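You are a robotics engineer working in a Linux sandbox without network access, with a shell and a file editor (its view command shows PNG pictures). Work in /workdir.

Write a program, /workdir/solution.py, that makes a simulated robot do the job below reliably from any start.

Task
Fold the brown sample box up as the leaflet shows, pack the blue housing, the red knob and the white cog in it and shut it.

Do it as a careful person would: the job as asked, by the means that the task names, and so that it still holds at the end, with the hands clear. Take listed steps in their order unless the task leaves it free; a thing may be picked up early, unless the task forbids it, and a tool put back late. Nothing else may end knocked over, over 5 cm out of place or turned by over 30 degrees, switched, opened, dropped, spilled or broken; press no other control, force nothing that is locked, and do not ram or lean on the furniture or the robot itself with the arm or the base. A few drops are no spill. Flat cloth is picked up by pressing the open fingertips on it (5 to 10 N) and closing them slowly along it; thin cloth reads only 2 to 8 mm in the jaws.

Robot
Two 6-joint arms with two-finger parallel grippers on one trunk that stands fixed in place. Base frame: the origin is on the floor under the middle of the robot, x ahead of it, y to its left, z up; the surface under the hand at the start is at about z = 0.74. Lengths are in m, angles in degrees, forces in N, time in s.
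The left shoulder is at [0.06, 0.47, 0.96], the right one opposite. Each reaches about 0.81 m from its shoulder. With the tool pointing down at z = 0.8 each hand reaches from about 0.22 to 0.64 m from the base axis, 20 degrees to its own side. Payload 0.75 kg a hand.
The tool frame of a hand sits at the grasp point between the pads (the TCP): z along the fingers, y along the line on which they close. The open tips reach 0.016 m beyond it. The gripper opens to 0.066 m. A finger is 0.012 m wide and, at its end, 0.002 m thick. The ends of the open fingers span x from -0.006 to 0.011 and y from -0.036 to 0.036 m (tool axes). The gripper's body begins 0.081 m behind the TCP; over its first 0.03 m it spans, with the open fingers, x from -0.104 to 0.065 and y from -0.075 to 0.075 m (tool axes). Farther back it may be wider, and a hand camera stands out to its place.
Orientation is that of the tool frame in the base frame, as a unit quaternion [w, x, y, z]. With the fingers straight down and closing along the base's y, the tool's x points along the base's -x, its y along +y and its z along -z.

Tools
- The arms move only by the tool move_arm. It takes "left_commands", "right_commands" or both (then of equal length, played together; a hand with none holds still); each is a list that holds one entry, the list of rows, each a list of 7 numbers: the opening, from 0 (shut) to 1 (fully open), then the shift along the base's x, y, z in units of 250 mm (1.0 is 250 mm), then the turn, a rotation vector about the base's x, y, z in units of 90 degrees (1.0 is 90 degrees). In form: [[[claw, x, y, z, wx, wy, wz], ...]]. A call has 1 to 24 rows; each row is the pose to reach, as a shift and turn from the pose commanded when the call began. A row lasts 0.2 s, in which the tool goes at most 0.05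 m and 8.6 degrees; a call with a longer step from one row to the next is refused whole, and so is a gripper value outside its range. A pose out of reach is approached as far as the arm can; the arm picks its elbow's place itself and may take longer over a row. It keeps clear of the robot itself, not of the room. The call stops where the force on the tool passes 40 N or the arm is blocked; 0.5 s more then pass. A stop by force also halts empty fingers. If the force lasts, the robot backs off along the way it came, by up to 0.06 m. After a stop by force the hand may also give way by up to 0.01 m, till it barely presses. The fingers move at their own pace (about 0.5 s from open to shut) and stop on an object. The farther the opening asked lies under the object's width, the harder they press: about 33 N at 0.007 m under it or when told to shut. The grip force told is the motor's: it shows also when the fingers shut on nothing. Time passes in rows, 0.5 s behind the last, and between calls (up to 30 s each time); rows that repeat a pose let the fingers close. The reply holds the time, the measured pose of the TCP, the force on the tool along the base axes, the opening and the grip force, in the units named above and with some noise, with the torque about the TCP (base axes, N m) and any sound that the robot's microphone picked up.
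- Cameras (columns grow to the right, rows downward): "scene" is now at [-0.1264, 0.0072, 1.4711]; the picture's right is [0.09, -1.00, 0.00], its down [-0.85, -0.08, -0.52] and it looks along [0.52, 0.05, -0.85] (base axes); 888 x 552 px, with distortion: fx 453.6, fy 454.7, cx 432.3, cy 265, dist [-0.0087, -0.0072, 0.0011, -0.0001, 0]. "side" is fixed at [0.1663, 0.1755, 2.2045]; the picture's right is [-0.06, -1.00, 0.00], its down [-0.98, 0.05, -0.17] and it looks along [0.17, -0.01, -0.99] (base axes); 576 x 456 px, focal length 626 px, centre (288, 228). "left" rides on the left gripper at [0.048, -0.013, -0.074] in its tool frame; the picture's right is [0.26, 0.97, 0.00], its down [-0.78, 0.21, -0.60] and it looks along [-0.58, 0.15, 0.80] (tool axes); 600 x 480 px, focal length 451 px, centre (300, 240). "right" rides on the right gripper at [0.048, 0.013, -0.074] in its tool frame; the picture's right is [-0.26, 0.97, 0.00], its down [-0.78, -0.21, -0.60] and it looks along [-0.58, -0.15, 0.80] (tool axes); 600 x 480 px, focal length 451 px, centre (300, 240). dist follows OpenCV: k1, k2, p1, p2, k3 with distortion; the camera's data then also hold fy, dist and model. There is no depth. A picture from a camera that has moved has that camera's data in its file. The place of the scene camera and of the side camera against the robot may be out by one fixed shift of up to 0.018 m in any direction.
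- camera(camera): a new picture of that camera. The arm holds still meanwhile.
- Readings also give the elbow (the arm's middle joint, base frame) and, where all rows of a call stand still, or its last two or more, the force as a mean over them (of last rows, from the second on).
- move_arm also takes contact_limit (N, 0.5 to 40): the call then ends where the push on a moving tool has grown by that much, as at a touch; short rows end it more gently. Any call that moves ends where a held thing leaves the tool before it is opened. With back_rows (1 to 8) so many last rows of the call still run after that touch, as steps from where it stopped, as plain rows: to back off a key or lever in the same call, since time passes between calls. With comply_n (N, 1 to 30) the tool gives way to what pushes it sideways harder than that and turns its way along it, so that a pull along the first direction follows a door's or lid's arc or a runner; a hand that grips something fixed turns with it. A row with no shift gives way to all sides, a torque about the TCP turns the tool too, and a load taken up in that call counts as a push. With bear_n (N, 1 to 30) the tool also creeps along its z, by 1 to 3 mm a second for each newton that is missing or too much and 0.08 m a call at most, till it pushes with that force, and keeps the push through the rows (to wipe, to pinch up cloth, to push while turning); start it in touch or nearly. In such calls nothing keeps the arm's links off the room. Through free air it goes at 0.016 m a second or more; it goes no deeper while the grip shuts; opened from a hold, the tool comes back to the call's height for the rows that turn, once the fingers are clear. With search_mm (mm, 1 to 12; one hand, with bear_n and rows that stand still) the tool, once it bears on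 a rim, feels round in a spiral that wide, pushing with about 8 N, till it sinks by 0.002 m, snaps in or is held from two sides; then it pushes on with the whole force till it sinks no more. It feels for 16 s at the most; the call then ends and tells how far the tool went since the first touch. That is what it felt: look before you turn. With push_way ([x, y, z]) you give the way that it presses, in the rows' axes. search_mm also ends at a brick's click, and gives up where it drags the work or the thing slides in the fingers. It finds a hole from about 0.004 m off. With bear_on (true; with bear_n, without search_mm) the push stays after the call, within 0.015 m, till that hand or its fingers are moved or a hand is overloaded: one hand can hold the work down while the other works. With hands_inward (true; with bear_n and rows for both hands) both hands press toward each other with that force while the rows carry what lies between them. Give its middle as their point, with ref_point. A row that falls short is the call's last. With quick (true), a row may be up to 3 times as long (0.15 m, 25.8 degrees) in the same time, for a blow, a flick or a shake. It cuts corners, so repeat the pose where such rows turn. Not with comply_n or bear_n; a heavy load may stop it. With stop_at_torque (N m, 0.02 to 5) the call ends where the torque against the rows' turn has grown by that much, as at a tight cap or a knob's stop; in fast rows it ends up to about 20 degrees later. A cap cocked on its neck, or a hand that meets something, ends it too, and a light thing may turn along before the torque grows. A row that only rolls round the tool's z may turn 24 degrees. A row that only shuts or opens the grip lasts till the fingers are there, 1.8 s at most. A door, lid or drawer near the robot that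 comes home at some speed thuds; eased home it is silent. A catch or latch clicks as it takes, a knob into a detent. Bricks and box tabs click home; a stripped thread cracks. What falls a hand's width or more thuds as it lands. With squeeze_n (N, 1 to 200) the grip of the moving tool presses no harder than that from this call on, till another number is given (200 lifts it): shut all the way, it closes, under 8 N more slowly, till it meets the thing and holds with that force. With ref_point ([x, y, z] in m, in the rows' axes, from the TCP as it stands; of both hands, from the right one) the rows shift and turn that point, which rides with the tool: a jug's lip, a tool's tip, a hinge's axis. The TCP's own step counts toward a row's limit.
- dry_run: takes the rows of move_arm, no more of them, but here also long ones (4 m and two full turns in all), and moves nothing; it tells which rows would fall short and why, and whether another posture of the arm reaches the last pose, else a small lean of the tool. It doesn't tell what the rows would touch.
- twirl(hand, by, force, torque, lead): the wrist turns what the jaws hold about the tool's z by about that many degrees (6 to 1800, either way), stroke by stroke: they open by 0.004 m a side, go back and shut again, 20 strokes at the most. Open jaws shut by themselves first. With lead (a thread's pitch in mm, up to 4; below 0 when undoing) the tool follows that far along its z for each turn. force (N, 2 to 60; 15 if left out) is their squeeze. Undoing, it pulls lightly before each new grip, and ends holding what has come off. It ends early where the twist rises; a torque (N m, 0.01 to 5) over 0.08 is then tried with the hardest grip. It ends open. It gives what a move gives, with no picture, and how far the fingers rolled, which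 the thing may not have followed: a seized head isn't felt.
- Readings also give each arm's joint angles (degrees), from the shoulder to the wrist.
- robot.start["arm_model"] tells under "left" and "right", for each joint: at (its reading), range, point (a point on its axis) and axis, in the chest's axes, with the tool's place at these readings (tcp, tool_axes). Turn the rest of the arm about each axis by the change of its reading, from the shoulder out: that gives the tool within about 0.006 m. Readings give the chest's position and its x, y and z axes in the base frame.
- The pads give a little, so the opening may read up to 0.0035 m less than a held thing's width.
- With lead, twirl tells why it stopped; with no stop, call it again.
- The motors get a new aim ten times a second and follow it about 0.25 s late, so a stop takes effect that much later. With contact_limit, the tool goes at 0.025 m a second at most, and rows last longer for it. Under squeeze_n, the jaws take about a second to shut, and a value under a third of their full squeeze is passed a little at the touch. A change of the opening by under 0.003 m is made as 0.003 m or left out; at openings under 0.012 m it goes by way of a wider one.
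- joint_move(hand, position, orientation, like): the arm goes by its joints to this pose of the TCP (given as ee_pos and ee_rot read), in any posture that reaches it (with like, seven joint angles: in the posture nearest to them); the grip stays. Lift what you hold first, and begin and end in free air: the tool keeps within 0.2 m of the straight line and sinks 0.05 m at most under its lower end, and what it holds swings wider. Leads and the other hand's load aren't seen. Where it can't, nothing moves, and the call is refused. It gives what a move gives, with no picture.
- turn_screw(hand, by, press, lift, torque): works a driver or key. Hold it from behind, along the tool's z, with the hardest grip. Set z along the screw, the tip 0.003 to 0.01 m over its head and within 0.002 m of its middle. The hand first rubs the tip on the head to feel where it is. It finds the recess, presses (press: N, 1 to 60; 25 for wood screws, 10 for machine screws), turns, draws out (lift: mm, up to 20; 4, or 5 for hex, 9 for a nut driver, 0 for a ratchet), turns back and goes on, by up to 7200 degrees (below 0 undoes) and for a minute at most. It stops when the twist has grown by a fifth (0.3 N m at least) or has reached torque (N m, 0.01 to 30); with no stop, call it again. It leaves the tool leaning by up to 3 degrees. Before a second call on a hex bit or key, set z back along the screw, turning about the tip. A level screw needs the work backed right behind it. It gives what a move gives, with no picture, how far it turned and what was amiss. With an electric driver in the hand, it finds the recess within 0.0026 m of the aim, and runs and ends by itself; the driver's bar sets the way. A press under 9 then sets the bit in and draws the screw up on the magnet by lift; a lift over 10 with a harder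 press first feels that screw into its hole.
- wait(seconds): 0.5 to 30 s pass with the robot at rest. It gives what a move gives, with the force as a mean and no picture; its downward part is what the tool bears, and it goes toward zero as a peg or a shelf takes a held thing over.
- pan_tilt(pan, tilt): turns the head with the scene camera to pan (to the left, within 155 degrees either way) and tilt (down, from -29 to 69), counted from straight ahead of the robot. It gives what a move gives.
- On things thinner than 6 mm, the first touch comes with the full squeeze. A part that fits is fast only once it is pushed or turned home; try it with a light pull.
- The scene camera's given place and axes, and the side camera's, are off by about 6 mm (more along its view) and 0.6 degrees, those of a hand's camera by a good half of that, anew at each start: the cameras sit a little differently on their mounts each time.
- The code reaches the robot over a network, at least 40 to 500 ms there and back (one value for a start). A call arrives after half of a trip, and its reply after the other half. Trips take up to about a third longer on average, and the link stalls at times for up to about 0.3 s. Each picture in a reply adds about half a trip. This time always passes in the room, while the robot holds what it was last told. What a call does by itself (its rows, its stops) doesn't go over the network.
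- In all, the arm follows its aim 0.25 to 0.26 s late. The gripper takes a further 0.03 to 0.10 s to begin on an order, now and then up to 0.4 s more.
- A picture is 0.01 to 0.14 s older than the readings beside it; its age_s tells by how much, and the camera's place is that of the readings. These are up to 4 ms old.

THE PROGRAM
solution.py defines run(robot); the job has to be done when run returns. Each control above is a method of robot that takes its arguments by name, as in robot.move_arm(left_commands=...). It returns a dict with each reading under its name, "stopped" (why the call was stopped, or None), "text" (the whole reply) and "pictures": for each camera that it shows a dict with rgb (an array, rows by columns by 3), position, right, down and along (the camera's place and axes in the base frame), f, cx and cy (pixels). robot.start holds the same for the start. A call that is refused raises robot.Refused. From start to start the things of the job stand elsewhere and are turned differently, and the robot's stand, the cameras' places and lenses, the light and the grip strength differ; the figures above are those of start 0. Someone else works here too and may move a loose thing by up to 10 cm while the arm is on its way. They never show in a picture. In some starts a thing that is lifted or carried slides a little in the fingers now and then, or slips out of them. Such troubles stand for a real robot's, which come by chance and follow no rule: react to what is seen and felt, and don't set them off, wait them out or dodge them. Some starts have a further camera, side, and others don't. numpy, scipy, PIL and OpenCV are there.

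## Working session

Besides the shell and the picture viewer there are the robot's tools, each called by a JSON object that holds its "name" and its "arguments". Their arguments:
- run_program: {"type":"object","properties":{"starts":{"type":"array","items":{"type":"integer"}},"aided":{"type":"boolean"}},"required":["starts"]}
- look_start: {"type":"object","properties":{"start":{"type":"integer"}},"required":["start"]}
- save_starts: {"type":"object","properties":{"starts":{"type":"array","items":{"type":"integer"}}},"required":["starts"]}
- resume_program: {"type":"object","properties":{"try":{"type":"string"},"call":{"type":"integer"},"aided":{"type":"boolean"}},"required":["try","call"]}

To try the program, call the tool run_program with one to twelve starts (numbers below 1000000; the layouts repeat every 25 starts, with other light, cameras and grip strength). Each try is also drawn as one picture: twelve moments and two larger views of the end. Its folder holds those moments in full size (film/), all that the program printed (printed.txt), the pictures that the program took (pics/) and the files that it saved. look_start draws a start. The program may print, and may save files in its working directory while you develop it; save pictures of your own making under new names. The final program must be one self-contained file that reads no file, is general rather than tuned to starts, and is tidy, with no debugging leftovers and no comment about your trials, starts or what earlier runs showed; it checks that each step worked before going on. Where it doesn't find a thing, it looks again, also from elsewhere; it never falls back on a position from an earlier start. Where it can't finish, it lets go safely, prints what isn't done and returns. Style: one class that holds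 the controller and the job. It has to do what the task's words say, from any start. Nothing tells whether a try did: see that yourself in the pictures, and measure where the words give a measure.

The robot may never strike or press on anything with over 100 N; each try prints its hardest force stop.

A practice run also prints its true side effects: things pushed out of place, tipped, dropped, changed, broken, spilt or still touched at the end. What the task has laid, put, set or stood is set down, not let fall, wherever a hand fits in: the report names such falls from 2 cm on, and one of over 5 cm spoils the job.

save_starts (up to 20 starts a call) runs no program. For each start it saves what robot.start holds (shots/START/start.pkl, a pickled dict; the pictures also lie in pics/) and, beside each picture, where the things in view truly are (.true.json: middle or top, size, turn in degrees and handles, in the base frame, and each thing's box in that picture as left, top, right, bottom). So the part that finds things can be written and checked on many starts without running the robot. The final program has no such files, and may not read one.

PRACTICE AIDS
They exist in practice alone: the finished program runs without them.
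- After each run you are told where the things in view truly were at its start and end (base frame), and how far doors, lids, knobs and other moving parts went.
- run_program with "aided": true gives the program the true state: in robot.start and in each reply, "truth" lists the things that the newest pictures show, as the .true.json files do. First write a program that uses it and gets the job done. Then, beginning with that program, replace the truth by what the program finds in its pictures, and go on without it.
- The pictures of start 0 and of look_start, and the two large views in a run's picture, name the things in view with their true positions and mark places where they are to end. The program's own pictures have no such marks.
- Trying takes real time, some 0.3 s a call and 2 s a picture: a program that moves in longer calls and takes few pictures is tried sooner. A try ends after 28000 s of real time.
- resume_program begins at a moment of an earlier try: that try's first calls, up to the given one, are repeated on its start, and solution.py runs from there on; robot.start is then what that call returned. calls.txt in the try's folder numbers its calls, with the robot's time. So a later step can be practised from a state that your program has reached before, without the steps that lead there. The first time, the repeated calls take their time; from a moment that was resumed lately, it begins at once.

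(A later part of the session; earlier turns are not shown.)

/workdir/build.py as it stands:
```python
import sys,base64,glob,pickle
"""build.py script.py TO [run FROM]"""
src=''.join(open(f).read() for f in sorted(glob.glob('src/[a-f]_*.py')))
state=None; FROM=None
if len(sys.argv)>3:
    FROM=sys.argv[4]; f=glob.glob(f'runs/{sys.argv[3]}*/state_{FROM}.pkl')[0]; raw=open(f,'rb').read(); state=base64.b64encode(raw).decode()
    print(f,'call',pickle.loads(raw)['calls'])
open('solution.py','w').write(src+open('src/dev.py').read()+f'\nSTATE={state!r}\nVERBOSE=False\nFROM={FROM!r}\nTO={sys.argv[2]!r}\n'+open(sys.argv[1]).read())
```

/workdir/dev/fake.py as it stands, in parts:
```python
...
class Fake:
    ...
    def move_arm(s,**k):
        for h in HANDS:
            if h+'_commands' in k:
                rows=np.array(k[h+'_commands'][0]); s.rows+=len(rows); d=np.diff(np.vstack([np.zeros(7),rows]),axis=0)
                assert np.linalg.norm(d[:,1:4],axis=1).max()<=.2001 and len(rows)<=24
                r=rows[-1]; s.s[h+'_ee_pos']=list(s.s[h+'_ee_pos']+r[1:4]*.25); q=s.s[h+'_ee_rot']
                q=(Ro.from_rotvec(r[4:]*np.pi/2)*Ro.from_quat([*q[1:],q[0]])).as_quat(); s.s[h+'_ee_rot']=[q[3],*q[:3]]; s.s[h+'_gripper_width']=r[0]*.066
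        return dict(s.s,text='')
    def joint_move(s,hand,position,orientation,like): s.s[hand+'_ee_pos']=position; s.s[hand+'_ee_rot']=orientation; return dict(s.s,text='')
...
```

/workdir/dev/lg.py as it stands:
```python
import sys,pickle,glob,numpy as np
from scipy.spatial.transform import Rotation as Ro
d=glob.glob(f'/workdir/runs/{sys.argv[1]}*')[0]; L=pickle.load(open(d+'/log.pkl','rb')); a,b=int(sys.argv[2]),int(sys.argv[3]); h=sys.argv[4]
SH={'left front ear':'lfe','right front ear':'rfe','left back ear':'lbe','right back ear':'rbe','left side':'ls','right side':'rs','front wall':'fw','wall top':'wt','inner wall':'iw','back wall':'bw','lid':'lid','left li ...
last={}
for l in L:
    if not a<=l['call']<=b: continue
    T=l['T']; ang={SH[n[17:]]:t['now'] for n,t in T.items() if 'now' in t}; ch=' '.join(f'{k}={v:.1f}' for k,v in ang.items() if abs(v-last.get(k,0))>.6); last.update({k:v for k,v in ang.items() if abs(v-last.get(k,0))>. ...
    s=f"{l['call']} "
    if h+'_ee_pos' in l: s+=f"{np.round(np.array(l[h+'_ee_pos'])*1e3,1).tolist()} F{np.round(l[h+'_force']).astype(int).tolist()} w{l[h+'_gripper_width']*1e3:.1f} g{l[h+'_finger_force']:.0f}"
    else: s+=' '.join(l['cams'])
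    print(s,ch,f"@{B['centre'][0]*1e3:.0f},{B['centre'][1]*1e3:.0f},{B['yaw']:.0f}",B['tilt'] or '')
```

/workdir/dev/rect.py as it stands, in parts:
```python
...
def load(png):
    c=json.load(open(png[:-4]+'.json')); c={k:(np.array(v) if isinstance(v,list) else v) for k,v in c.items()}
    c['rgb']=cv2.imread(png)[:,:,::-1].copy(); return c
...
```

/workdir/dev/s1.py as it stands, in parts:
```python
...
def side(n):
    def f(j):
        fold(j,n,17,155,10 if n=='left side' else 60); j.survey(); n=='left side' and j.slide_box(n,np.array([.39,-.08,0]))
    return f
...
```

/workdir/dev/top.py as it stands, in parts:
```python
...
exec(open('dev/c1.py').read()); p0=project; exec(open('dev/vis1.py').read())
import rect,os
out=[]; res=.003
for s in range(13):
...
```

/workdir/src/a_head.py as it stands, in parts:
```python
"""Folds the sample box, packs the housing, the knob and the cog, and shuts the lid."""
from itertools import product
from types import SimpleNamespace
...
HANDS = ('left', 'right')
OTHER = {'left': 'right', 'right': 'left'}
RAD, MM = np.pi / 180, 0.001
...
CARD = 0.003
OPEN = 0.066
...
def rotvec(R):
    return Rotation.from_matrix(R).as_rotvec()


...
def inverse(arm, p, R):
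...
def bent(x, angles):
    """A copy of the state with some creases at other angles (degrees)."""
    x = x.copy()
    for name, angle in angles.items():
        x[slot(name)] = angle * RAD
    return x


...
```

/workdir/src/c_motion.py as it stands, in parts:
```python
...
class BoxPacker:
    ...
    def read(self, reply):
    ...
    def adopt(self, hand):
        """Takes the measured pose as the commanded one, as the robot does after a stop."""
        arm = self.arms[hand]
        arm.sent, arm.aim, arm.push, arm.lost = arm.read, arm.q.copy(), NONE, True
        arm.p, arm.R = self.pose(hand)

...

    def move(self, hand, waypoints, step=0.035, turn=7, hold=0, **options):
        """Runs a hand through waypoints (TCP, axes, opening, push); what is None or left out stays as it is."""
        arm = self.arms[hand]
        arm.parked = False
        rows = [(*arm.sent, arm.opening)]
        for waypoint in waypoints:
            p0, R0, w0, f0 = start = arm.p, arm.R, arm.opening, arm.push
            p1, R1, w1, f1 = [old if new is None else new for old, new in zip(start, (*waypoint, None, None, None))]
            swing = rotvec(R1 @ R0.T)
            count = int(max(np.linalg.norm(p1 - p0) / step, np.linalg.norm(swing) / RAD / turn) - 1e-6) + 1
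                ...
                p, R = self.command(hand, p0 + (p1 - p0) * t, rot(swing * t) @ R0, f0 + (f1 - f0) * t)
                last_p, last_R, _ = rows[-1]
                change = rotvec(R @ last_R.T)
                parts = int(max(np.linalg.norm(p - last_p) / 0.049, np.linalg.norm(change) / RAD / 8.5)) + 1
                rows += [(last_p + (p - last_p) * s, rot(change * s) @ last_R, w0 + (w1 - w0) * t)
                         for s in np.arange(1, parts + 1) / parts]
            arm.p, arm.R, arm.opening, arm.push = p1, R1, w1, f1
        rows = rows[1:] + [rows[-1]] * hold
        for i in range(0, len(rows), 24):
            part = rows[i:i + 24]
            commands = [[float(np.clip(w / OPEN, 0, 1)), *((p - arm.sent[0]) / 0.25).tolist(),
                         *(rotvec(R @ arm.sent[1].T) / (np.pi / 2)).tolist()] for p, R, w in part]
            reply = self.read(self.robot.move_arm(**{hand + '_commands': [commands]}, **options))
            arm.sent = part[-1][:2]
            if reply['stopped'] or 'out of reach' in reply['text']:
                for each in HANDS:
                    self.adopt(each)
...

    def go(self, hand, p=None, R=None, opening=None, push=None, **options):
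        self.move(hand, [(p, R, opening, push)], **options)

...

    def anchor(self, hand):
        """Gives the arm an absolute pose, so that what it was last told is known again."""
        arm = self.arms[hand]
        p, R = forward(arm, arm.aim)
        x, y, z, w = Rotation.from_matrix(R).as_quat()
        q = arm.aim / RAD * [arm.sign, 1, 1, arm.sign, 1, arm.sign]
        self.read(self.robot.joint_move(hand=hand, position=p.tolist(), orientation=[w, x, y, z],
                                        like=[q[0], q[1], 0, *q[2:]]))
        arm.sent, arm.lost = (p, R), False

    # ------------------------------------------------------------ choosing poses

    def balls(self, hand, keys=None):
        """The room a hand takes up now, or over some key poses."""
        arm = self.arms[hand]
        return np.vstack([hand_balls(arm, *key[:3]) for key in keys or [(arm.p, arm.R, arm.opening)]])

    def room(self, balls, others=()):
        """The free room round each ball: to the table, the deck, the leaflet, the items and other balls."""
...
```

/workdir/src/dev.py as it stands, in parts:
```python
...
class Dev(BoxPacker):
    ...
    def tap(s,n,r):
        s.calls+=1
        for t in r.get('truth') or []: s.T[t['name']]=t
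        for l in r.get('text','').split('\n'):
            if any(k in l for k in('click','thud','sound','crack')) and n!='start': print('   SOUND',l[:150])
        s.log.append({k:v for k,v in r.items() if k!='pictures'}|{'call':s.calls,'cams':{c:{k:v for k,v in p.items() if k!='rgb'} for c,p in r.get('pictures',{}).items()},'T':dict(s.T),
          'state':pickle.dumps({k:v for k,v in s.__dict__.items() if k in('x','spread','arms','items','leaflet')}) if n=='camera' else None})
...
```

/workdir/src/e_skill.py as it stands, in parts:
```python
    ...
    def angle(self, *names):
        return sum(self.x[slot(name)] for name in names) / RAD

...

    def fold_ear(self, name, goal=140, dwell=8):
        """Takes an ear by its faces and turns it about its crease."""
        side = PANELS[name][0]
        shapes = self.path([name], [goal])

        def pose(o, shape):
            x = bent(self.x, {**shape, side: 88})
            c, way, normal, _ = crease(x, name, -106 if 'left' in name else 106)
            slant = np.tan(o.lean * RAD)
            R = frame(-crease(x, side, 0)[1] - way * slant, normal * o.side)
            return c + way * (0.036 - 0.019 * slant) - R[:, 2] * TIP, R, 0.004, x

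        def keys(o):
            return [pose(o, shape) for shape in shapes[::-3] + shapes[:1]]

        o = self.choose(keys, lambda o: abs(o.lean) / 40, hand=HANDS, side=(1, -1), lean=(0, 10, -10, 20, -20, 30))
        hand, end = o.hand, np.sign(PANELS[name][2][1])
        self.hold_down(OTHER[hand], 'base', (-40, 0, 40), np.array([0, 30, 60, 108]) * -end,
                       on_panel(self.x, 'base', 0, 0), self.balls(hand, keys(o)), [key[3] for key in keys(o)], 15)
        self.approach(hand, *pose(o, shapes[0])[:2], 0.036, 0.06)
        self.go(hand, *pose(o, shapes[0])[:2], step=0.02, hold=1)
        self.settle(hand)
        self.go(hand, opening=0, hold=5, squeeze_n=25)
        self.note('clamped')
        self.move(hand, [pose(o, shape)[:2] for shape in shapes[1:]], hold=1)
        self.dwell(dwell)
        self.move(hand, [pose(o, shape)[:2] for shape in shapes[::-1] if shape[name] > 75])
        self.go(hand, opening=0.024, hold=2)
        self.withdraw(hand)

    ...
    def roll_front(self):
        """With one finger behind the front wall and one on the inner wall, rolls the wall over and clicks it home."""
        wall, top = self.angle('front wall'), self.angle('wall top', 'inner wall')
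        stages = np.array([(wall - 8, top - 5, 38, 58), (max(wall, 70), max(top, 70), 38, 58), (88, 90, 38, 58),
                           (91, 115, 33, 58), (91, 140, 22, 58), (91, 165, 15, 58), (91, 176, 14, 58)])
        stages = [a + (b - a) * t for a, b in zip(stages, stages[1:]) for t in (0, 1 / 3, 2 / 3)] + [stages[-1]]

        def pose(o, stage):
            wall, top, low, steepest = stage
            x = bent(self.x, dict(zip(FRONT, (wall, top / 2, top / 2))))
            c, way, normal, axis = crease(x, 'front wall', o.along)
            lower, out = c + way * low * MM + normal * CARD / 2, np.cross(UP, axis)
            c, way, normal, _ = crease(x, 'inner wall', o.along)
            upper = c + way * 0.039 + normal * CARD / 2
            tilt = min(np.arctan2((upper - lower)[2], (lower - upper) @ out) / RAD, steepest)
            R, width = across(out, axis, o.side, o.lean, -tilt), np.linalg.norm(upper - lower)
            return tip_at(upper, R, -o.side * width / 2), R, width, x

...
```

```bash
cd /workdir; sed -i "s/fold(j,n,17,155,10 if n=='left side' else 60)/fold(j,n,18,153,6)/" dev/s1.py; python3 build.py dev/s1.py rolled 044 mid
```

```text
runs/044_start4/state_mid.pkl call 202
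```

{"name": "resume_program", "arguments": {"try": "044_start4", "call": 202, "aided": true}}

```text
start 4: the program ran to its end; ended at 809 s after 190 calls; force stops 0; side effects: none; picture: runs/045_start4/film.png
truly, at the start (base frame, m): brown sample box middle [0.435, -0.02, 0.741], turned -2.0 degrees; blue housing middle [0.62, 0.39, 0.75], turned 100.0 degrees; brown sample box inside top [0.435, -0.019, 0.743], turned -2.0 degrees; red knob middle [0.516, -0.27, 0.75], turned -91.0 degrees; white cog middle [0.295, -0.218, 0.75], turned -129.0 degrees; brown sample box left back ear middle [0.321, 0.091, 0.741], turned to 0.0 degrees (shut 90.0, open 0.0); brown sample box left lid wing middle [0.335, 0.198, 0.741], turned to 0.0 degrees (shut 90.0, open 0.0); brown sample box back wall middle [0.438, 0.088, 0.741], turned to -0.0 degrees (shut 90.0, open 0.0); brown sample box left side middle [0.317, -0.016, 0.741], turned to 0.0 degrees (shut 90.0, open 0.0); brown sample box lid middle [0.442, 0.191, 0.741], turned to 0.0 degrees (shut 90.0, open 0.0); brown sample box left front ear middle [0.313, -0.124, 0.741], turned to -0.0 degrees (shut 90.0, open 0.0); brown sample box front wall middle [0.431, -0.129, 0.741], turned to -0.0 degrees (shut 90.0, open 0.0); brown sample box wall top middle [0.43, -0.158, 0.741], turned to -0.0 degrees (shut 90.0, open 0.0); brown sample box inner wall middle [0.429, -0.188, 0.741], turned to -0.0 degrees (shut 90.0, open 0.0); brown sample box lid flap middle [0.446, 0.289, 0.741], turned to 0.0 degrees (shut 90.0, open 0.0); brown sample box right back ear middle [0.556, 0.083, 0.741], turned to 0.0 degrees (shut 90.0, open 0.0)
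truly, at the end (base frame, m): brown sample box middle [0.372, -0.003, 0.742], turned -1.0 degrees; blue housing middle [0.62, 0.39, 0.75], turned 100.0 degrees; brown sample box inside top [0.372, -0.001, 0.743], turned -1.0 degrees; red knob middle [0.562, -0.378, 0.75], turned -60.0 degrees; white cog middle [0.499, -0.439, 0.75], turned -128.0 degrees; brown sample box lid flap middle [0.375, 0.307, 0.741], turned to 0.0 degrees (shut 90.0, open 0.0); brown sample box left lid wing middle [0.267, 0.213, 0.742], turned to 0.0 degrees (shut 90.0, open 0.0); brown sample box lid middle [0.374, 0.208, 0.742], turned to -0.0 degrees (shut 90.0, open 0.0); brown sample box right lid wing middle [0.482, 0.211, 0.742], turned to 0.2 degrees (shut 90.0, open 0.0); brown sample box wall top middle [0.37, -0.118, 0.787], turned to 28.9 degrees (shut 90.0, open 0.0); brown sample box inner wall middle [0.371, -0.096, 0.805], turned to 64.6 degrees (shut 90.0, open 0.0); spacer tube middle [0.325, -0.757, 0.828], turned -90.0 degrees; brown sample box front wall middle [0.371, -0.101, 0.763], turned to 52.1 degrees (shut 90.0, open 0.0); brown sample box left front ear middle [0.307, -0.083, 0.769], turned to 85.5 degrees (shut 90.0, open 0.0); brown sample box left back ear middle [0.308, 0.083, 0.769], turned to 75.9 degrees (shut 90.0, open 0.0); brown sample box back wall middle [0.373, 0.105, 0.742], turned to 0.0 degrees (shut 90.0, open 0.0)
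truly, parts that move: brown sample box left back ear turns from 90 (shut) to 0 (open) degrees: 0 at the start, -27.9 to 139.4 on the way, 75.9 at the end; brown sample box left lid wing turns from 90 (shut) to 0 (open) degrees: 0 at the start, 0 to 0 on the way, 0 at the end; brown sample box back wall turns from 90 (shut) to 0 (open) degrees: -0 at the start, -0.2 to 0.1 on the way, 0 at the end; brown sample box left side turns from 90 (shut) to 0 (open) degrees: 0 at the start, 0 to 146.8 on the way, 87.6 at the end; brown sample box lid turns from 90 (shut) to 0 (open) degrees: 0 at the start, 0 to 0.1 on the way, -0 at the end; brown sample box left front ear turns from 90 (shut) to 0 (open) degrees: -0 at the start, -27.9 to 133 on the way, 85.5 at the end; brown sample box front wall turns from 90 (shut) to 0 (open) degrees: -0 at the start, -0 to 91.3 on the way, 52.1 at the end; brown sample box wall top turns from 90 (shut) to 0 (open) degrees: -0 at the start, -0 to 57.5 on the way, 28.9 at the end
    right side=1 lean=-10 cost=2.29 0s
[219] clamped l:e1,0,1 F4,-4,13 w0 r:e-0,2,-1 F-3,-4,6 w2 @368,-4,-1
[220] peak l:e1,1,1 F5,-3,11 w0 r:e2,-1,1 F-3,-4,14 w2 ls=83 lfe=132 @368,-4,-1
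[229] == lfe ls=86 lfe=78 @368,-4,-1
[246] clamped l:e0,-0,1 F4,-5,12 w0 r:e-3,-4,-0 F6,5,-2 w2 @367,-4,-2
[247] peak l:e0,-0,1 F4,-3,12 w0 r:e-5,2,2 F-3,-4,11 w2 rs=82 rfe=136 @368,-4,-1
[255] == rfe rs=85 rfe=77 @368,-3,-1
[272] clamped l:e0,-0,2 F3,-6,-0 w2 r:e-2,1,1 F1,4,11 w0 rs=92 @373,-3,0
[273] peak l:e3,-5,3 F-3,6,-0 w2 r:e-3,1,1 F0,4,10 w0 lbe=139 @373,-2,-1
[281] == lbe ls=87 lbe=76 rs=88 rfe=75 @372,-2,-1
    left side=1 lean=-10 cost=2.34 0s
[298] clamped l:e-1,-1,2 F8,-7,-1 w2 r:e-1,2,2 F3,3,10 w0 @372,-2,-1
[299] peak l:e2,3,5 F-11,16,15 w2 r:e-1,1,2 F4,4,10 w0 rs=80 rbe=137 @372,-2,-1
[307] == rbe rs=85 rbe=76 @371,-3,0
[328] prised l:e2,-2,4 F5,-1,20 w0 r:e-1,16,8 F0,-2,-6 w66 wt=16 iw=4 @371,-3,0
[334] lift wt=11 @371,-2,-1
[355] peak l:e-0,-0,3 F1,-2,18 w0 r:e1,3,4 F-5,-4,7 w65 fw=91 wt=47 iw=41 ls=82 lfe=97 rs=82 rfe=98 @371,-3,-1
[363] == raised fw=52 wt=27 iw=22 lfe=81 rfe=81 @371,-3,-1
[380] roll l:e0,-0,3 F-6,7,18 w0 r:e3,-0,-1 F-5,-6,5 w54 fw=74 wt=34 iw=26 lfe=86 rfe=86 @372,-3,-1
[381] roll l:e0,-0,3 F-5,6,19 w0 r:e5,-1,-0 F-5,-7,4 w51 fw=91 wt=47 iw=36 lfe=97 rfe=97 @372,-3,-1
[382] roll l:e0,-0,3 F-5,6,19 w0 r:e7,-1,5 F-5,-9,7 w45 wt=38 iw=68 lfe=95 rfe=95 @372,-3,-1
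[383] roll l:e0,0,3 F-5,6,18 w0 r:e7,1,12 F-7,-12,18 w36 wt=32 iw=91 lfe=93 rfe=93 @372,-3,-1
[384] roll l:e0,0,3 F-5,7,18 w0 r:e7,4,16 F4,3,11 w30 fw=89 wt=34 iw=102 ls=84 lfe=89 rs=84 rfe=89 @372,-3,-1
[385] roll l:e0,0,3 F-4,6,18 w0 r:e8,5,15 F-6,-9,20 w24 wt=39 iw=108 @372,-3,-1
[386] pinch l:e0,0,3 F-6,6,19 w0 r:e8,-2,8 F2,-3,17 w8 fw=90 wt=58 iw=122 ls=88 rs=88 @372,-3,-1
[387] open l:e0,-0,3 F-5,6,19 w0 r:e2,4,1 F1,2,3 w30 fw=89 wt=47 iw=108 @372,-3,-1
[392] == rolled fw=52 wt=29 iw=65 lfe=86 rfe=86 @372,-3,-1
```

```bash
cd /workdir; python3 - <<'E'
p='src/e_skill.py'; s=open(p).read()
s=s.replace("def fold_ear(self, name, goal=140, dwell=8):","def fold_ear(self, name, goal=154, dwell=6):")
s=s.replace("x = bent(self.x, {**shape, side: 88})","x = bent(self.x, {**shape, side: np.interp(shape[name], [20, 80], [self.angle(side), 94])})")
s=s.replace("if shape[name] > 75])","if shape[name] > 84])")
s=s.replace("""        stages = np.array([(wall - 8, top - 5, 38, 58), (max(wall, 70), max(top, 70), 38, 58), (88, 90, 38, 58),
                           (91, 115, 33, 58), (91, 140, 22, 58), (91, 165, 15, 58), (91, 176, 14, 58)])""",
"""        stages = np.array([(wall - 8, top - 5, 36, 28), (max(wall, 70), max(top, 70), 36, 24), (88, 90, 36, 20),
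                           (90, 115, 33, 20), (90, 140, 26, 24), (90, 165, 18, 34), (90, 176, 14, 40)])""")
s=s.replace("wall, top, low, steepest = stage","wall, top, low, radius = stage")
s=s.replace("(wall, top / 2, top / 2)","(wall, top * 0.55, top * 0.45)")
s=s.replace("upper = c + way * 0.039 + normal * CARD / 2","upper = c + way * radius * MM + normal * CARD / 2")
s=s.replace("/ RAD, steepest)","/ RAD, 58)")
open(p,'w').write(s)
E
python3 build.py dev/s1.py rolled 044 mid
```

```text
runs/044_start4/state_mid.pkl call 202
```

{"name": "resume_program", "arguments": {"try": "044_start4", "call": 202, "aided": true}}

```text
start 4: the program ran to its end; ended at 790 s after 179 calls; force stops 0; side effects: sample box is still touched; sample box front is still touched; sample box inner is still touched; picture: runs/046_start4/film.png
truly, at the start (base frame, m): brown sample box middle [0.435, -0.02, 0.741], turned -2.0 degrees; blue housing middle [0.62, 0.39, 0.75], turned 100.0 degrees; brown sample box inside top [0.435, -0.019, 0.743], turned -2.0 degrees; red knob middle [0.516, -0.27, 0.75], turned -91.0 degrees; white cog middle [0.295, -0.218, 0.75], turned -129.0 degrees; brown sample box left back ear middle [0.321, 0.091, 0.741], turned to 0.0 degrees (shut 90.0, open 0.0); brown sample box left lid wing middle [0.335, 0.198, 0.741], turned to 0.0 degrees (shut 90.0, open 0.0); brown sample box back wall middle [0.438, 0.088, 0.741], turned to -0.0 degrees (shut 90.0, open 0.0); brown sample box left side middle [0.317, -0.016, 0.741], turned to 0.0 degrees (shut 90.0, open 0.0); brown sample box lid middle [0.442, 0.191, 0.741], turned to 0.0 degrees (shut 90.0, open 0.0); brown sample box left front ear middle [0.313, -0.124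, 0.741], turned to -0.0 degrees (shut 90.0, open 0.0); brown sample box front wall middle [0.431, -0.129, 0.741], turned to -0.0 degrees (shut 90.0, open 0.0); brown sample box wall top middle [0.43, -0.158, 0.741], turned to -0.0 degrees (shut 90.0, open 0.0); brown sample box inner wall middle [0.429, -0.188, 0.741], turned to -0.0 degrees (shut 90.0, open 0.0); brown sample box lid flap middle [0.446, 0.289, 0.741], turned to 0.0 degrees (shut 90.0, open 0.0); brown sample box right back ear middle [0.556, 0.083, 0.741], turned to 0.0 degrees (shut 90.0, open 0.0)
truly, at the end (base frame, m): brown sample box middle [0.368, -0.006, 0.741], turned -2.0 degrees; blue housing middle [0.62, 0.39, 0.75], turned 100.0 degrees; brown sample box inside top [0.368, -0.004, 0.743], turned -2.0 degrees; red knob middle [0.562, -0.378, 0.75], turned -60.0 degrees; white cog middle [0.499, -0.439, 0.75], turned -128.0 degrees; brown sample box wall top middle [0.365, -0.083, 0.794], turned to 91.8 degrees (shut 90.0, open 0.0); brown sample box front wall middle [0.365, -0.087, 0.768], turned to 90.6 degrees (shut 90.0, open 0.0); brown sample box inner wall middle [0.366, -0.057, 0.783], turned to 23.8 degrees (shut 90.0, open 0.0); brown sample box right front ear middle [0.427, -0.085, 0.768], turned to 93.7 degrees (shut 90.0, open 0.0); brown sample box right back ear middle [0.434, 0.073, 0.768], turned to 84.4 degrees (shut 90.0, open 0.0); brown sample box back wall middle [0.372, 0.102, 0.741], turned to 0.0 degrees (shut 90.0, open 0.0); brown sample box left front ear middle [0.302, -0.079, 0.768], turned to 93.7 degrees (shut 90.0, open 0.0); brown sample box left back ear middle [0.309, 0.079, 0.768], turned to 82.6 degrees (shut 90.0, open 0.0); brown sample box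 right side middle [0.46, -0.01, 0.768], turned to 89.6 degrees (shut 90.0, open 0.0); brown sample box left side middle [0.276, -0.002, 0.768], turned to 89.6 degrees (shut 90.0, open 0.0); brown sample box lid middle [0.377, 0.205, 0.742], turned to -0.0 degrees (shut 90.0, open 0.0)
truly, parts that move: brown sample box left back ear turns from 90 (shut) to 0 (open) degrees: 0 at the start, -13.1 to 147.2 on the way, 82.6 at the end; brown sample box left lid wing turns from 90 (shut) to 0 (open) degrees: 0 at the start, 0 to 0 on the way, 0 at the end; brown sample box back wall turns from 90 (shut) to 0 (open) degrees: -0 at the start, -0.7 to -0 on the way, 0 at the end; brown sample box left side turns from 90 (shut) to 0 (open) degrees: 0 at the start, 0 to 91.9 on the way, 89.6 at the end; brown sample box lid turns from 90 (shut) to 0 (open) degrees: 0 at the start, -0.1 to 0.1 on the way, -0 at the end; brown sample box left front ear turns from 90 (shut) to 0 (open) degrees: -0 at the start, -13.1 to 145.9 on the way, 93.7 at the end; brown sample box front wall turns from 90 (shut) to 0 (open) degrees: -0 at the start, -0 to 90.6 on the way, 90.6 at the end; brown sample box wall top turns from 90 (shut) to 0 (open) degrees: -0 at the start, -0 to 91.8 on the way, 91.8 at the end
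    right side=-1 lean=0 cost=2.92 0s
[218] clamped l:e0,-0,-1 F1,0,10 w0 r:e0,1,-1 F0,-1,2 w2 @368,-4,-1
[220] peak l:e-2,-2,-1 F2,-4,8 w0 r:e7,-2,1 F-0,-5,5 w2 lfe=146 @368,-8,0
[228] == lfe lfe=84 @367,-7,0
[244] clamped l:e0,-4,1 F4,-5,13 w0 r:e-0,-2,-4 F7,6,2 w2 @367,-7,0
[246] peak l:e0,-4,1 F3,-3,12 w0 r:e-8,3,-2 F-14,-15,4 w3 rfe=146 @367,-8,0
[254] == rfe rfe=84 @367,-8,0
    left side=1 lean=10 cost=2.52 0s
[270] clamped l:e1,-0,0 F-2,2,3 w2 r:e-2,-1,-2 F1,1,9 w0 @367,-8,0
[272] peak l:e7,0,0 F0,1,-0 w2 r:e-4,1,-2 F1,3,8 w0 ls=90 lbe=147 @368,-5,-2
[280] == lbe ls=88 lbe=83 @368,-5,-2
[297] clamped l:e0,1,0 F1,-0,2 w2 r:e-2,-2,-1 F-0,-2,14 w0 @368,-5,-2
[299] peak l:e-6,-4,2 F-16,19,7 w2 r:e-1,-2,-1 F-1,-3,12 w0 rbe=146 @368,-6,-2
[307] == rbe rbe=84 @368,-6,-2
[328] prised l:e-1,0,2 F3,-0,18 w0 r:e-11,27,8 F1,1,-6 w66 wt=7 iw=7 @368,-6,-2
[334] lift @368,-6,-2
[354] peak l:e1,1,2 F-1,2,15 w0 r:e3,0,1 F-4,-4,7 w65 fw=88 wt=69 iw=25 lfe=92 rfe=92 @368,-6,-2
[362] == raised fw=49 wt=41 iw=11 lfe=86 rfe=86 @368,-6,-2
[378] roll l:e0,-2,2 F-2,2,12 w0 r:e4,-3,1 F-4,-6,5 w42 fw=70 wt=48 @368,-6,-2
[379] roll l:e0,-2,2 F-1,2,12 w0 r:e5,-2,4 F-1,-2,-3 w36 fw=87 wt=57 iw=14 lfe=89 rfe=89 @368,-6,-2
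[380] roll l:e0,-2,2 F-1,1,13 w0 r:e6,-0,5 F-6,-7,8 w31 fw=91 wt=70 iw=19 lfe=94 rfe=94 @368,-6,-2
RuntimeError('the right hand was stopped: stopped in row 4 (right hand): the held thing left the tool; the commanded pose is now the measured one') [('script', 1070), ('<lambda>', 1066), ('roll_front', 822), ('move', 459)]
[381] fail l:e0,0,0 F1,-1,3 w0 r:e0,0,0 F0,-1,3 w27 wt=92 iw=24 ls=90 rs=90 @368,-6,-2
```

```bash
cd /workdir; python3 - <<'E'
p='src/c_motion.py'; s=open(p).read()
a=s.index("        for i in range(0, len(rows), 24):"); b=s.index("    def go(self")
s=s[:a]+'''        while rows:
            part, rows = rows[:24], rows[24:]
            commands = [[float(np.clip(w / OPEN, 0, 1)), *((p - arm.sent[0]) / 0.25).tolist(),
                         *(rotvec(R @ arm.sent[1].T) / (np.pi / 2)).tolist()] for p, R, w in part]
            reply = self.read(self.robot.move_arm(**{hand + '_commands': [commands]}, **options))
            arm.sent, stop = part[-1][:2], reply['stopped'] or ''
            if loose and 'left the tool' in stop:
                row = re.search(r'row (\\d+)', stop)
                done = int(np.clip(int(row[1]), 1, len(part))) if row else len(part)
                arm.sent, rows = part[done - 1][:2], part[done:] + rows
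                for each in OTHER[hand], hand:
                    self.anchor(each)
            elif stop or 'out of reach' in reply['text']:
                for each in HANDS:
                    self.adopt(each)
                arm.opening = arm.width
                raise RuntimeError(f"the {hand} hand was stopped: {stop or 'out of reach'}")

'''+s[b:]
s=s.replace("hold=0, **options):\n        \"\"\"Runs","hold=0, loose=True, **options):\n        \"\"\"Runs")
a=s.index("    def anchor"); b=s.index("    # ------------------------------------------------------------ choosing poses")
s=s[:a]+'''    def anchor(self, hand):
        """Sends the commanded pose as an absolute one, since a stop makes the robot forget it."""
        arm = self.arms[hand]
        p, R = arm.sent
        x, y, z, w = Rotation.from_matrix(R).as_quat()
        q = inverse(arm, p, R) / RAD * [arm.sign, 1, 1, arm.sign, 1, arm.sign]
        self.read(self.robot.joint_move(hand=hand, position=p.tolist(), orientation=[w, x, y, z],
                                        like=[q[0], q[1], 0, *q[2:]]))
        arm.lost = False

'''+s[b:]
open(p,'w').write(s)
p='src/a_head.py'; s=open(p).read()
s=s.replace("from itertools","import re\nfrom itertools"); open(p,'w').write(s)
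p='src/dev.py'; s=open(p).read()
s=s.replace("        s.calls+=1\n","        s.calls+=1\n        if r.get('stopped') and n!='start': print('   STOP',n,r['stopped'][:70])\n"); open(p,'w').write(s)
E
python3 build.py dev/s1.py rolled 046 raised
```

```text
runs/046_start4/state_raised.pkl call 362
```

{"name": "resume_program", "arguments": {"try": "046_start4", "call": 362, "aided": true}}

```text
start 4: the program ran to its end; ended at 812 s after 31 calls; force stops 0; side effects: none; picture: runs/047_start4/film.png
truly, at the start (base frame, m): brown sample box middle [0.435, -0.02, 0.741], turned -2.0 degrees; blue housing middle [0.62, 0.39, 0.75], turned 100.0 degrees; brown sample box inside top [0.435, -0.019, 0.743], turned -2.0 degrees; red knob middle [0.516, -0.27, 0.75], turned -91.0 degrees; white cog middle [0.295, -0.218, 0.75], turned -129.0 degrees; brown sample box left back ear middle [0.321, 0.091, 0.741], turned to 0.0 degrees (shut 90.0, open 0.0); brown sample box left lid wing middle [0.335, 0.198, 0.741], turned to 0.0 degrees (shut 90.0, open 0.0); brown sample box back wall middle [0.438, 0.088, 0.741], turned to -0.0 degrees (shut 90.0, open 0.0); brown sample box left side middle [0.317, -0.016, 0.741], turned to 0.0 degrees (shut 90.0, open 0.0); brown sample box lid middle [0.442, 0.191, 0.741], turned to 0.0 degrees (shut 90.0, open 0.0); brown sample box left front ear middle [0.313, -0.124, 0.741], turned to -0.0 degrees (shut 90.0, open 0.0); brown sample box front wall middle [0.431, -0.129, 0.741], turned to -0.0 degrees (shut 90.0, open 0.0); brown sample box wall top middle [0.43, -0.158, 0.741], turned to -0.0 degrees (shut 90.0, open 0.0); brown sample box inner wall middle [0.429, -0.188, 0.741], turned to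 -0.0 degrees (shut 90.0, open 0.0); brown sample box lid flap middle [0.446, 0.289, 0.741], turned to 0.0 degrees (shut 90.0, open 0.0); brown sample box right back ear middle [0.556, 0.083, 0.741], turned to 0.0 degrees (shut 90.0, open 0.0)
truly, at the end (base frame, m): brown sample box middle [0.368, -0.006, 0.742], turned -2.0 degrees; blue housing middle [0.62, 0.39, 0.75], turned 100.0 degrees; brown sample box inside top [0.368, -0.005, 0.743], turned -2.0 degrees; red knob middle [0.562, -0.378, 0.75], turned -60.0 degrees; white cog middle [0.499, -0.439, 0.75], turned -128.0 degrees; brown sample box lid flap middle [0.381, 0.303, 0.742], turned to 0.0 degrees (shut 90.0, open 0.0); brown sample box left lid wing middle [0.27, 0.213, 0.742], turned to 0.0 degrees (shut 90.0, open 0.0); brown sample box lid middle [0.377, 0.205, 0.742], turned to -0.0 degrees (shut 90.0, open 0.0); brown sample box wall top middle [0.364, -0.119, 0.787], turned to 56.9 degrees (shut 90.0, open 0.0); brown sample box right lid wing middle [0.485, 0.204, 0.742], turned to 0.2 degrees (shut 90.0, open 0.0); brown sample box inner wall middle [0.364, -0.098, 0.806], turned to 32.1 degrees (shut 90.0, open 0.0); spacer tube middle [0.325, -0.757, 0.828], turned -90.0 degrees; brown sample box front wall middle [0.364, -0.104, 0.763], turned to 52.1 degrees (shut 90.0, open 0.0); brown sample box left front ear middle [0.302, -0.084, 0.769], turned to 86.1 degrees (shut 90.0, open 0.0); brown sample box back wall middle [0.373, 0.102, 0.742], turned to 0.0 degrees (shut 90.0, open 0.0); brown sample box left back ear middle [0.308, 0.078, 0.769], turned to 82.6 degrees (shut 90.0, open 0.0)
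truly, parts that move: brown sample box left back ear turns from 90 (shut) to 0 (open) degrees: 0 at the start, -13.1 to 147.2 on the way, 82.6 at the end; brown sample box left lid wing turns from 90 (shut) to 0 (open) degrees: 0 at the start, 0 to 0 on the way, 0 at the end; brown sample box back wall turns from 90 (shut) to 0 (open) degrees: -0 at the start, -0.7 to -0 on the way, 0 at the end; brown sample box left side turns from 90 (shut) to 0 (open) degrees: 0 at the start, 0 to 91.9 on the way, 87.9 at the end; brown sample box lid turns from 90 (shut) to 0 (open) degrees: 0 at the start, -0.1 to 0.1 on the way, -0 at the end; brown sample box left front ear turns from 90 (shut) to 0 (open) degrees: -0 at the start, -13.1 to 145.9 on the way, 86.1 at the end; brown sample box front wall turns from 90 (shut) to 0 (open) degrees: -0 at the start, -0 to 90.6 on the way, 52.1 at the end; brown sample box wall top turns from 90 (shut) to 0 (open) degrees: -0 at the start, -0 to 98.4 on the way, 56.9 at the end
[379] roll l:e0,-0,2 F1,1,13 w0 r:e5,-1,1 F-4,-5,5 w42 fw=71 wt=46 @368,-6,-2
[380] roll l:e0,-0,2 F1,1,14 w0 r:e6,-1,2 F-0,-0,-5 w35 fw=88 wt=57 iw=14 lfe=89 rfe=89 @368,-6,-2
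[381] roll l:e0,-0,2 F0,1,14 w0 r:e6,1,4 F-7,-6,6 w32 fw=91 wt=70 iw=19 lfe=94 rfe=94 @368,-6,-2
   STOP move_arm stopped in row 4 (right hand): the held thing left the tool; the comma
[384] roll l:e1,-1,2 F-5,5,17 w0 r:e7,1,5 F-6,-8,9 w27 wt=93 iw=23 ls=90 rs=90 @368,-6,-2
[385] roll l:e1,-1,2 F-5,5,18 w0 r:e8,1,7 F-6,-9,10 w19 wt=98 iw=57 lfe=92 rfe=92 @368,-6,-2
[386] roll l:e1,-1,2 F-4,6,17 w0 r:e8,4,10 F-5,-8,13 w20 iw=59 @368,-6,-2
[387] pinch l:e1,-1,2 F-5,5,17 w0 r:e8,4,10 F-6,-10,13 w20 lfe=90 rfe=90 @368,-6,-2
[388] open l:e1,-1,2 F-5,6,19 w0 r:e3,4,3 F-5,-6,5 w31 @368,-6,-2
[393] == rolled fw=52 wt=57 iw=32 ls=88 lfe=86 rfe=86 @368,-6,-2
```

```bash
cd /workdir; ls runs/047_start4/pics runs/046_start4/pics | tr '\n' ' '; cat dev/mont.py; python3 dev/lg.py 047 376 389 right; python3 - <<'E'
import pickle
L=pickle.load(open('/workdir/runs/047_start4/log.pkl','rb'))
for l in L:
    if l['call'] in(387,):
        print(l['text'][:1500])
        for n,t in l['T'].items():
            if 'inner' in n or 'wall top' in n or 'front ear' in n: print(t)
E
```

```text
runs/046_start4/pics: 243_scene.json 243_scene.png 247_left.json 247_left.png 255_right.json 255_right.png 271_scene.json 271_scene.png 274_left.json 274_left.png 283_right.json 283_right.png 299_scene.json 299_scene.png 303_right.json 303_right.png 312_left.json 312_left.png 326_scene.json 326_scene.png 330_right.json 330_right.png 339_left.json 339_left.png 354_scene.json 354_scene.png 358_left.json 358_left.png 367_right.json 367_right.png 382_scene.json 382_scene.png 386_left.json 386_left.png 395_right.json 395_right.png 411_scene.json 411_scene.png 415_left.json 415_left.png 423_right.json 423_right.png  runs/047_start4/pics: 414_scene.json 414_scene.png 418_left.json 418_left.png 427_right.json 427_right.png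 446_scene.json 446_scene.png import sys, cv2, numpy as np
def mont(files,out,cols=2,scale=1.0,labels=None):
    ims=[cv2.imread(f) if isinstance(f,str) else f for f in files]
    ims=[cv2.resize(i,None,fx=scale,fy=scale,interpolation=cv2.INTER_AREA if scale<1 else cv2.INTER_CUBIC) for i in ims]
    h=max(i.shape[0] for i in ims); w=max(i.shape[1] for i in ims)
    rows=(len(ims)+cols-1)//cols
    M=np.zeros((rows*h,cols*w,3),np.uint8)
    for k,i in enumerate(ims):
        r,c=divmod(k,cols); M[r*h:r*h+i.shape[0],c*w:c*w+i.shape[1]]=i
        lab=labels[k] if labels else (files[k][-40:] if isinstance(files[k],str) else str(k))
        cv2.putText(M,lab,(c*w+4,r*h+14),0,0.45,(0,255,255),1)
    cv2.imwrite(out,M)
if __name__=='__main__':
    mont(sys.argv[4:],sys.argv[1],int(sys.argv[2]),float(sys.argv[3]))
376 [357.9, -159.5, 797.5] F[-6, -5, 5] w50.6 g0 lbe=82.6 ls=86.8 lfe=86.1 fw=49.3 wt=40.7 iw=10.8 rbe=84.4 rfe=86.4 rs=86.6 @368,-6,-2 
377 [356.5, -157.6, 796.9] F[-5, -3, 5] w50.6 g0  @368,-6,-2 
378 [358.7, -158.0, 796.3] F[-6, -1, 4] w50.6 g0  @368,-6,-2 
379 [365.9, -111.1, 804.7] F[-4, -6, 5] w41.6 g0 lfe=87.3 fw=70.7 wt=46.4 rfe=87.3 @368,-6,-2 
380 [369.8, -88.3, 804.6] F[0, 0, -5] w35.1 g1 lfe=89.3 fw=87.6 wt=56.6 iw=14.4 rfe=89.3 @368,-6,-2 
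381 [371.6, -81.1, 802.8] F[-7, -6, 6] w32.2 g1 lfe=93.7 fw=90.6 wt=70.2 iw=18.7 rfe=93.8 rs=87.2 @368,-6,-2 
382 [372.3, -79.7, 796.2] F[-2, -1, 3] w27.4 g4 ls=89.6 wt=91.9 iw=24.1 rs=89.6 @368,-6,-2 
383 [372.4, -79.7, 796.2] F[0, -1, 3] w27.4 g4 iw=23.4 @368,-6,-2 
384 [372.4, -79.6, 796.1] F[-6, -8, 9] w27.4 g4 wt=92.7 @368,-6,-2 
385 [373.5, -76.6, 787.2] F[-6, -9, 10] w19.3 g6 ls=90.5 lfe=92.0 wt=98.4 iw=57.0 rfe=92.0 rs=90.5 @368,-6,-2 
386 [373.6, -71.8, 783.8] F[-5, -8, 13] w20.5 g21 lfe=90.9 iw=59.2 rfe=90.9 @368,-6,-2 
387 [373.6, -71.9, 783.8] F[-6, -10, 13] w20.3 g21 lfe=90.2 wt=97.6 iw=59.9 rfe=90.2 @368,-6,-2 
388 [368.8, -71.5, 776.6] F[-5, -6, 4] w30.8 g1 lfe=89.6 fw=89.9 iw=58.1 rfe=89.6 @368,-6,-2 
389 [366.2, -73.4, 834.7] F[0, 2, -6] w30.4 g0 ls=88.0 lfe=86.4 fw=53.5 wt=58.1 iw=32.1 rfe=86.7 rs=88.4 @368,-6,-2 
time_s: 800.1
left_ee_pos: [0.3708, 0.0331, 0.7563]
left_ee_rot: [0.109, 0.437, 0.851, -0.271]
left_force: [-4.7, 5.1, 16.9]
left_mean force: [-4.45, 5.22, 17.21]
left_moment: [-0.05, 0.09, 0.08]
left_gripper_width: 0.0
left_finger_force: 25.2
left_joint angles: [45.4, 43.2, 0.0, 92.8, 53.4, 32.1, -52.4]
left_elbow: [0.235, 0.2931, 1.1378]
right_ee_pos: [0.3736, -0.0719, 0.7838]
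right_ee_rot: [0.019, 0.007, 0.999, -0.038]
right_force: [-5.9, -9.6, 13.0]
right_mean force: [-5.36, -9.19, 13.03]
right_moment: [0.69, 0.03, 0.0]
right_gripper_width: 0.0203
right_finger_force: 21.0
right_joint angles: [53.5, 44.8, 0.0, 74.7, -4.9, 62.9, 56.5]
right_elbow: [0.211, -0.2661, 1.131]
right joints allow a turn about the tool's z of: [120.0, -230.0]
chest position: [-0.0003, 0.0001, 0.9601]
chest axes: [[1.0, 0.0, 0.0004], [0.0, 1.0, 0.0], [-0.0004, 0.0, 1.0]]
head pan, tilt: [-0.1, 55.1]
{'name': 'brown sample box left front ear', 'centre': [0.303, -0.082, 0.768], 'handles': [[0.326, -0.082, 0.757]], 'moves': 'turns', 'axis': [0.01, 0.0, 1.0], 'pivot': [0.274, -0.081, 0.769], 'now': 90.2, 'shut_open': [90.0, 0.0]}
{'name': 'brown sample box wall top', 'centre': [0.365, -0.084, 0.794], 'moves': 'turns', 'axis': [-1.0, 0.04, 0.0], 'pivot': [0.365, -0.087, 0.795], 'now': 97.6, 'shut_open': [90.0, 0.0]}
{'name': 'brown sample box inner wall', 'centre': [0.366, -0.071, 0.769], 'handles': [[0.366, -0.064, 0.752]], 'moves': 'turns', 'axis': [-1.0, 0.04, 0.0], 'pivot': [0.365, -0.081, 0.794], 'now': 59.9, 'shut_open': [90.0, 0.0]}
{'name': 'brown sample box right front ear', 'centre': [0.427, -0.087, 0.768], 'handles': [[0.404, -0.086, 0.763]], 'moves': 'turns', 'axis': [0.01, 0.0, -1.0], 'pivot': [0.456, -0.088, 0.769], 'now': 90.2, 'shut_open': [90.0, 0.0]}
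```

```bash
cd /workdir; python3 dev/mont.py v/m.png 2 1.0 runs/046_start4/pics/367_right.png runs/047_start4/pics/427_right.png runs/047_start4/pics/418_left.png runs/046_start4/pics/395_right.png
```

```text
(no output)
```

View /workdir/v/m.png

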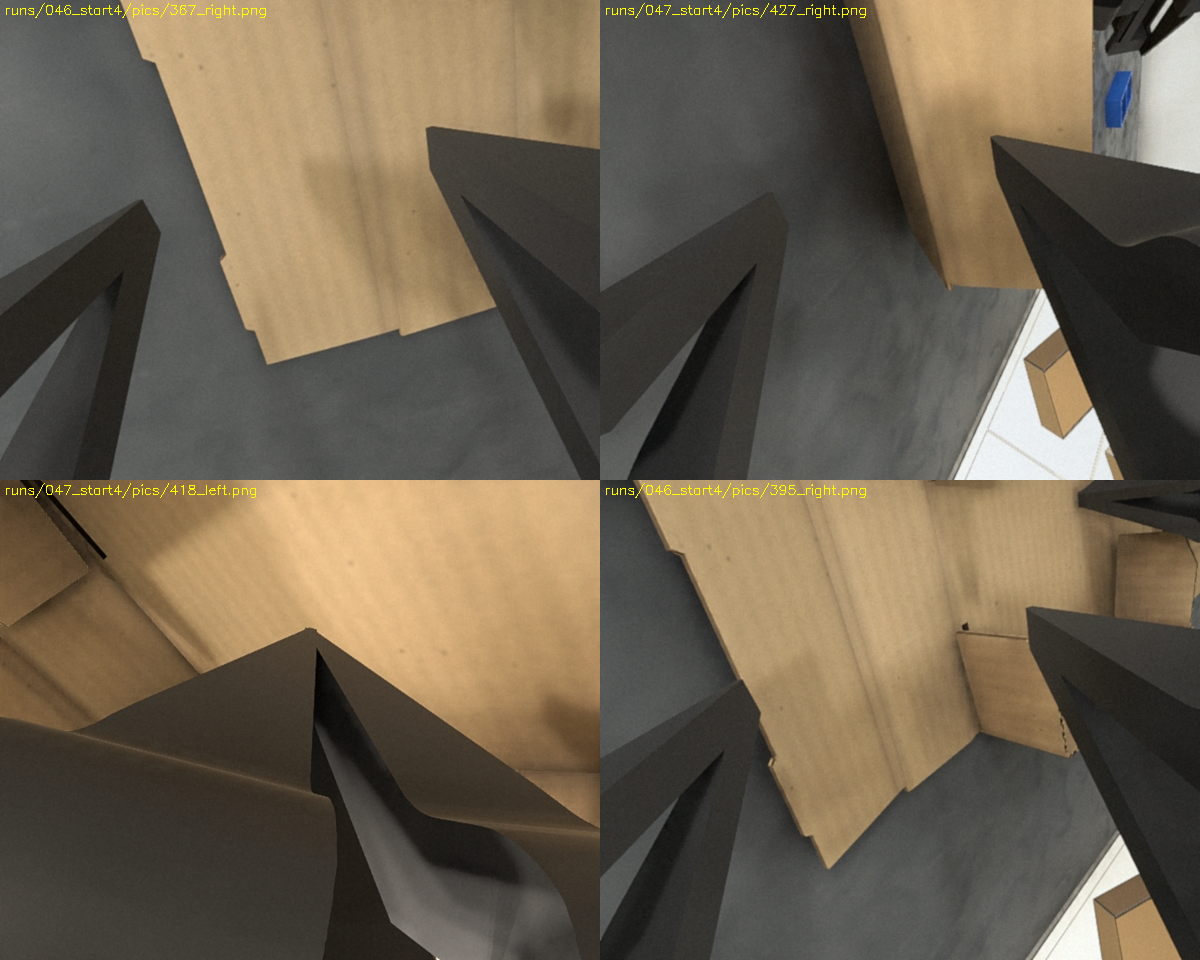

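```bash
cd /workdir; cat > dev/raw.py <<'E'
import numpy as np
SH={'left front ear':'lfe','right front ear':'rfe','left back ear':'lbe','right back ear':'rbe','left side':'ls','right side':'rs','front wall':'fw','wall top':'wt','inner wall':'iw','back wall':'bw','lid':'lid','left lid wing':'lw','right lid wing':'rw','lid flap':'fl'}
class Raw:
    def __init__(s,robot): s.r=robot; s.last={}
    def show(s,tag,r,h):
        ang={SH[t['name'][17:]]:t['now'] for t in r.get('truth') or [] if 'now' in t}
        ch=' '.join(f'{k}={v:.0f}' for k,v in ang.items() if abs(v-s.last.get(k,0))>1); s.last.update({k:v for k,v in ang.items() if abs(v-s.last.get(k,0))>1})
        snd=[l[:80] for l in r['text'].split('\n') if any(k in l for k in('click','thud','sound','crack'))]
        print(tag,np.round(np.array(r[h+'_ee_pos'])*1e3).astype(int).tolist(),np.round(r[h+'_force']).astype(int).tolist(),f"w{r[h+'_gripper_width']*1e3:.0f} g{r[h+'_finger_force']:.0f}",ch,(r['stopped'] or '')[:70],*snd)
    def m(s,h,w,d=(0,0,0),t=(0,0,0),n=2,hold=2,**k):
        rows=[[w/66,*(np.array(d)/250*a).tolist(),*(np.array(t)/90*a).tolist()] for a in list(np.arange(1,n+1)/n)+[1]*hold]
        r=s.r.move_arm(**{h+'_commands':[rows]},**k); s.show(f'{h[0]} {w} {d}',r,h); return r
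E
cat dev/raw.py > solution.py; cat >> solution.py <<'E'
def run(robot):
    j=Raw(robot)
    j.m('right',0,squeeze_n=200,hold=4)
    for i in range(5): j.m('right',0,(0,0,4))
    for i in range(6): j.m('right',0,(0,0,-4))
    j.m('right',14); j.m('right',14,(0,0,-4)); j.m('right',40); j.m('right',40,(0,0,60),n=4)
E
```

```text
(no output)
```

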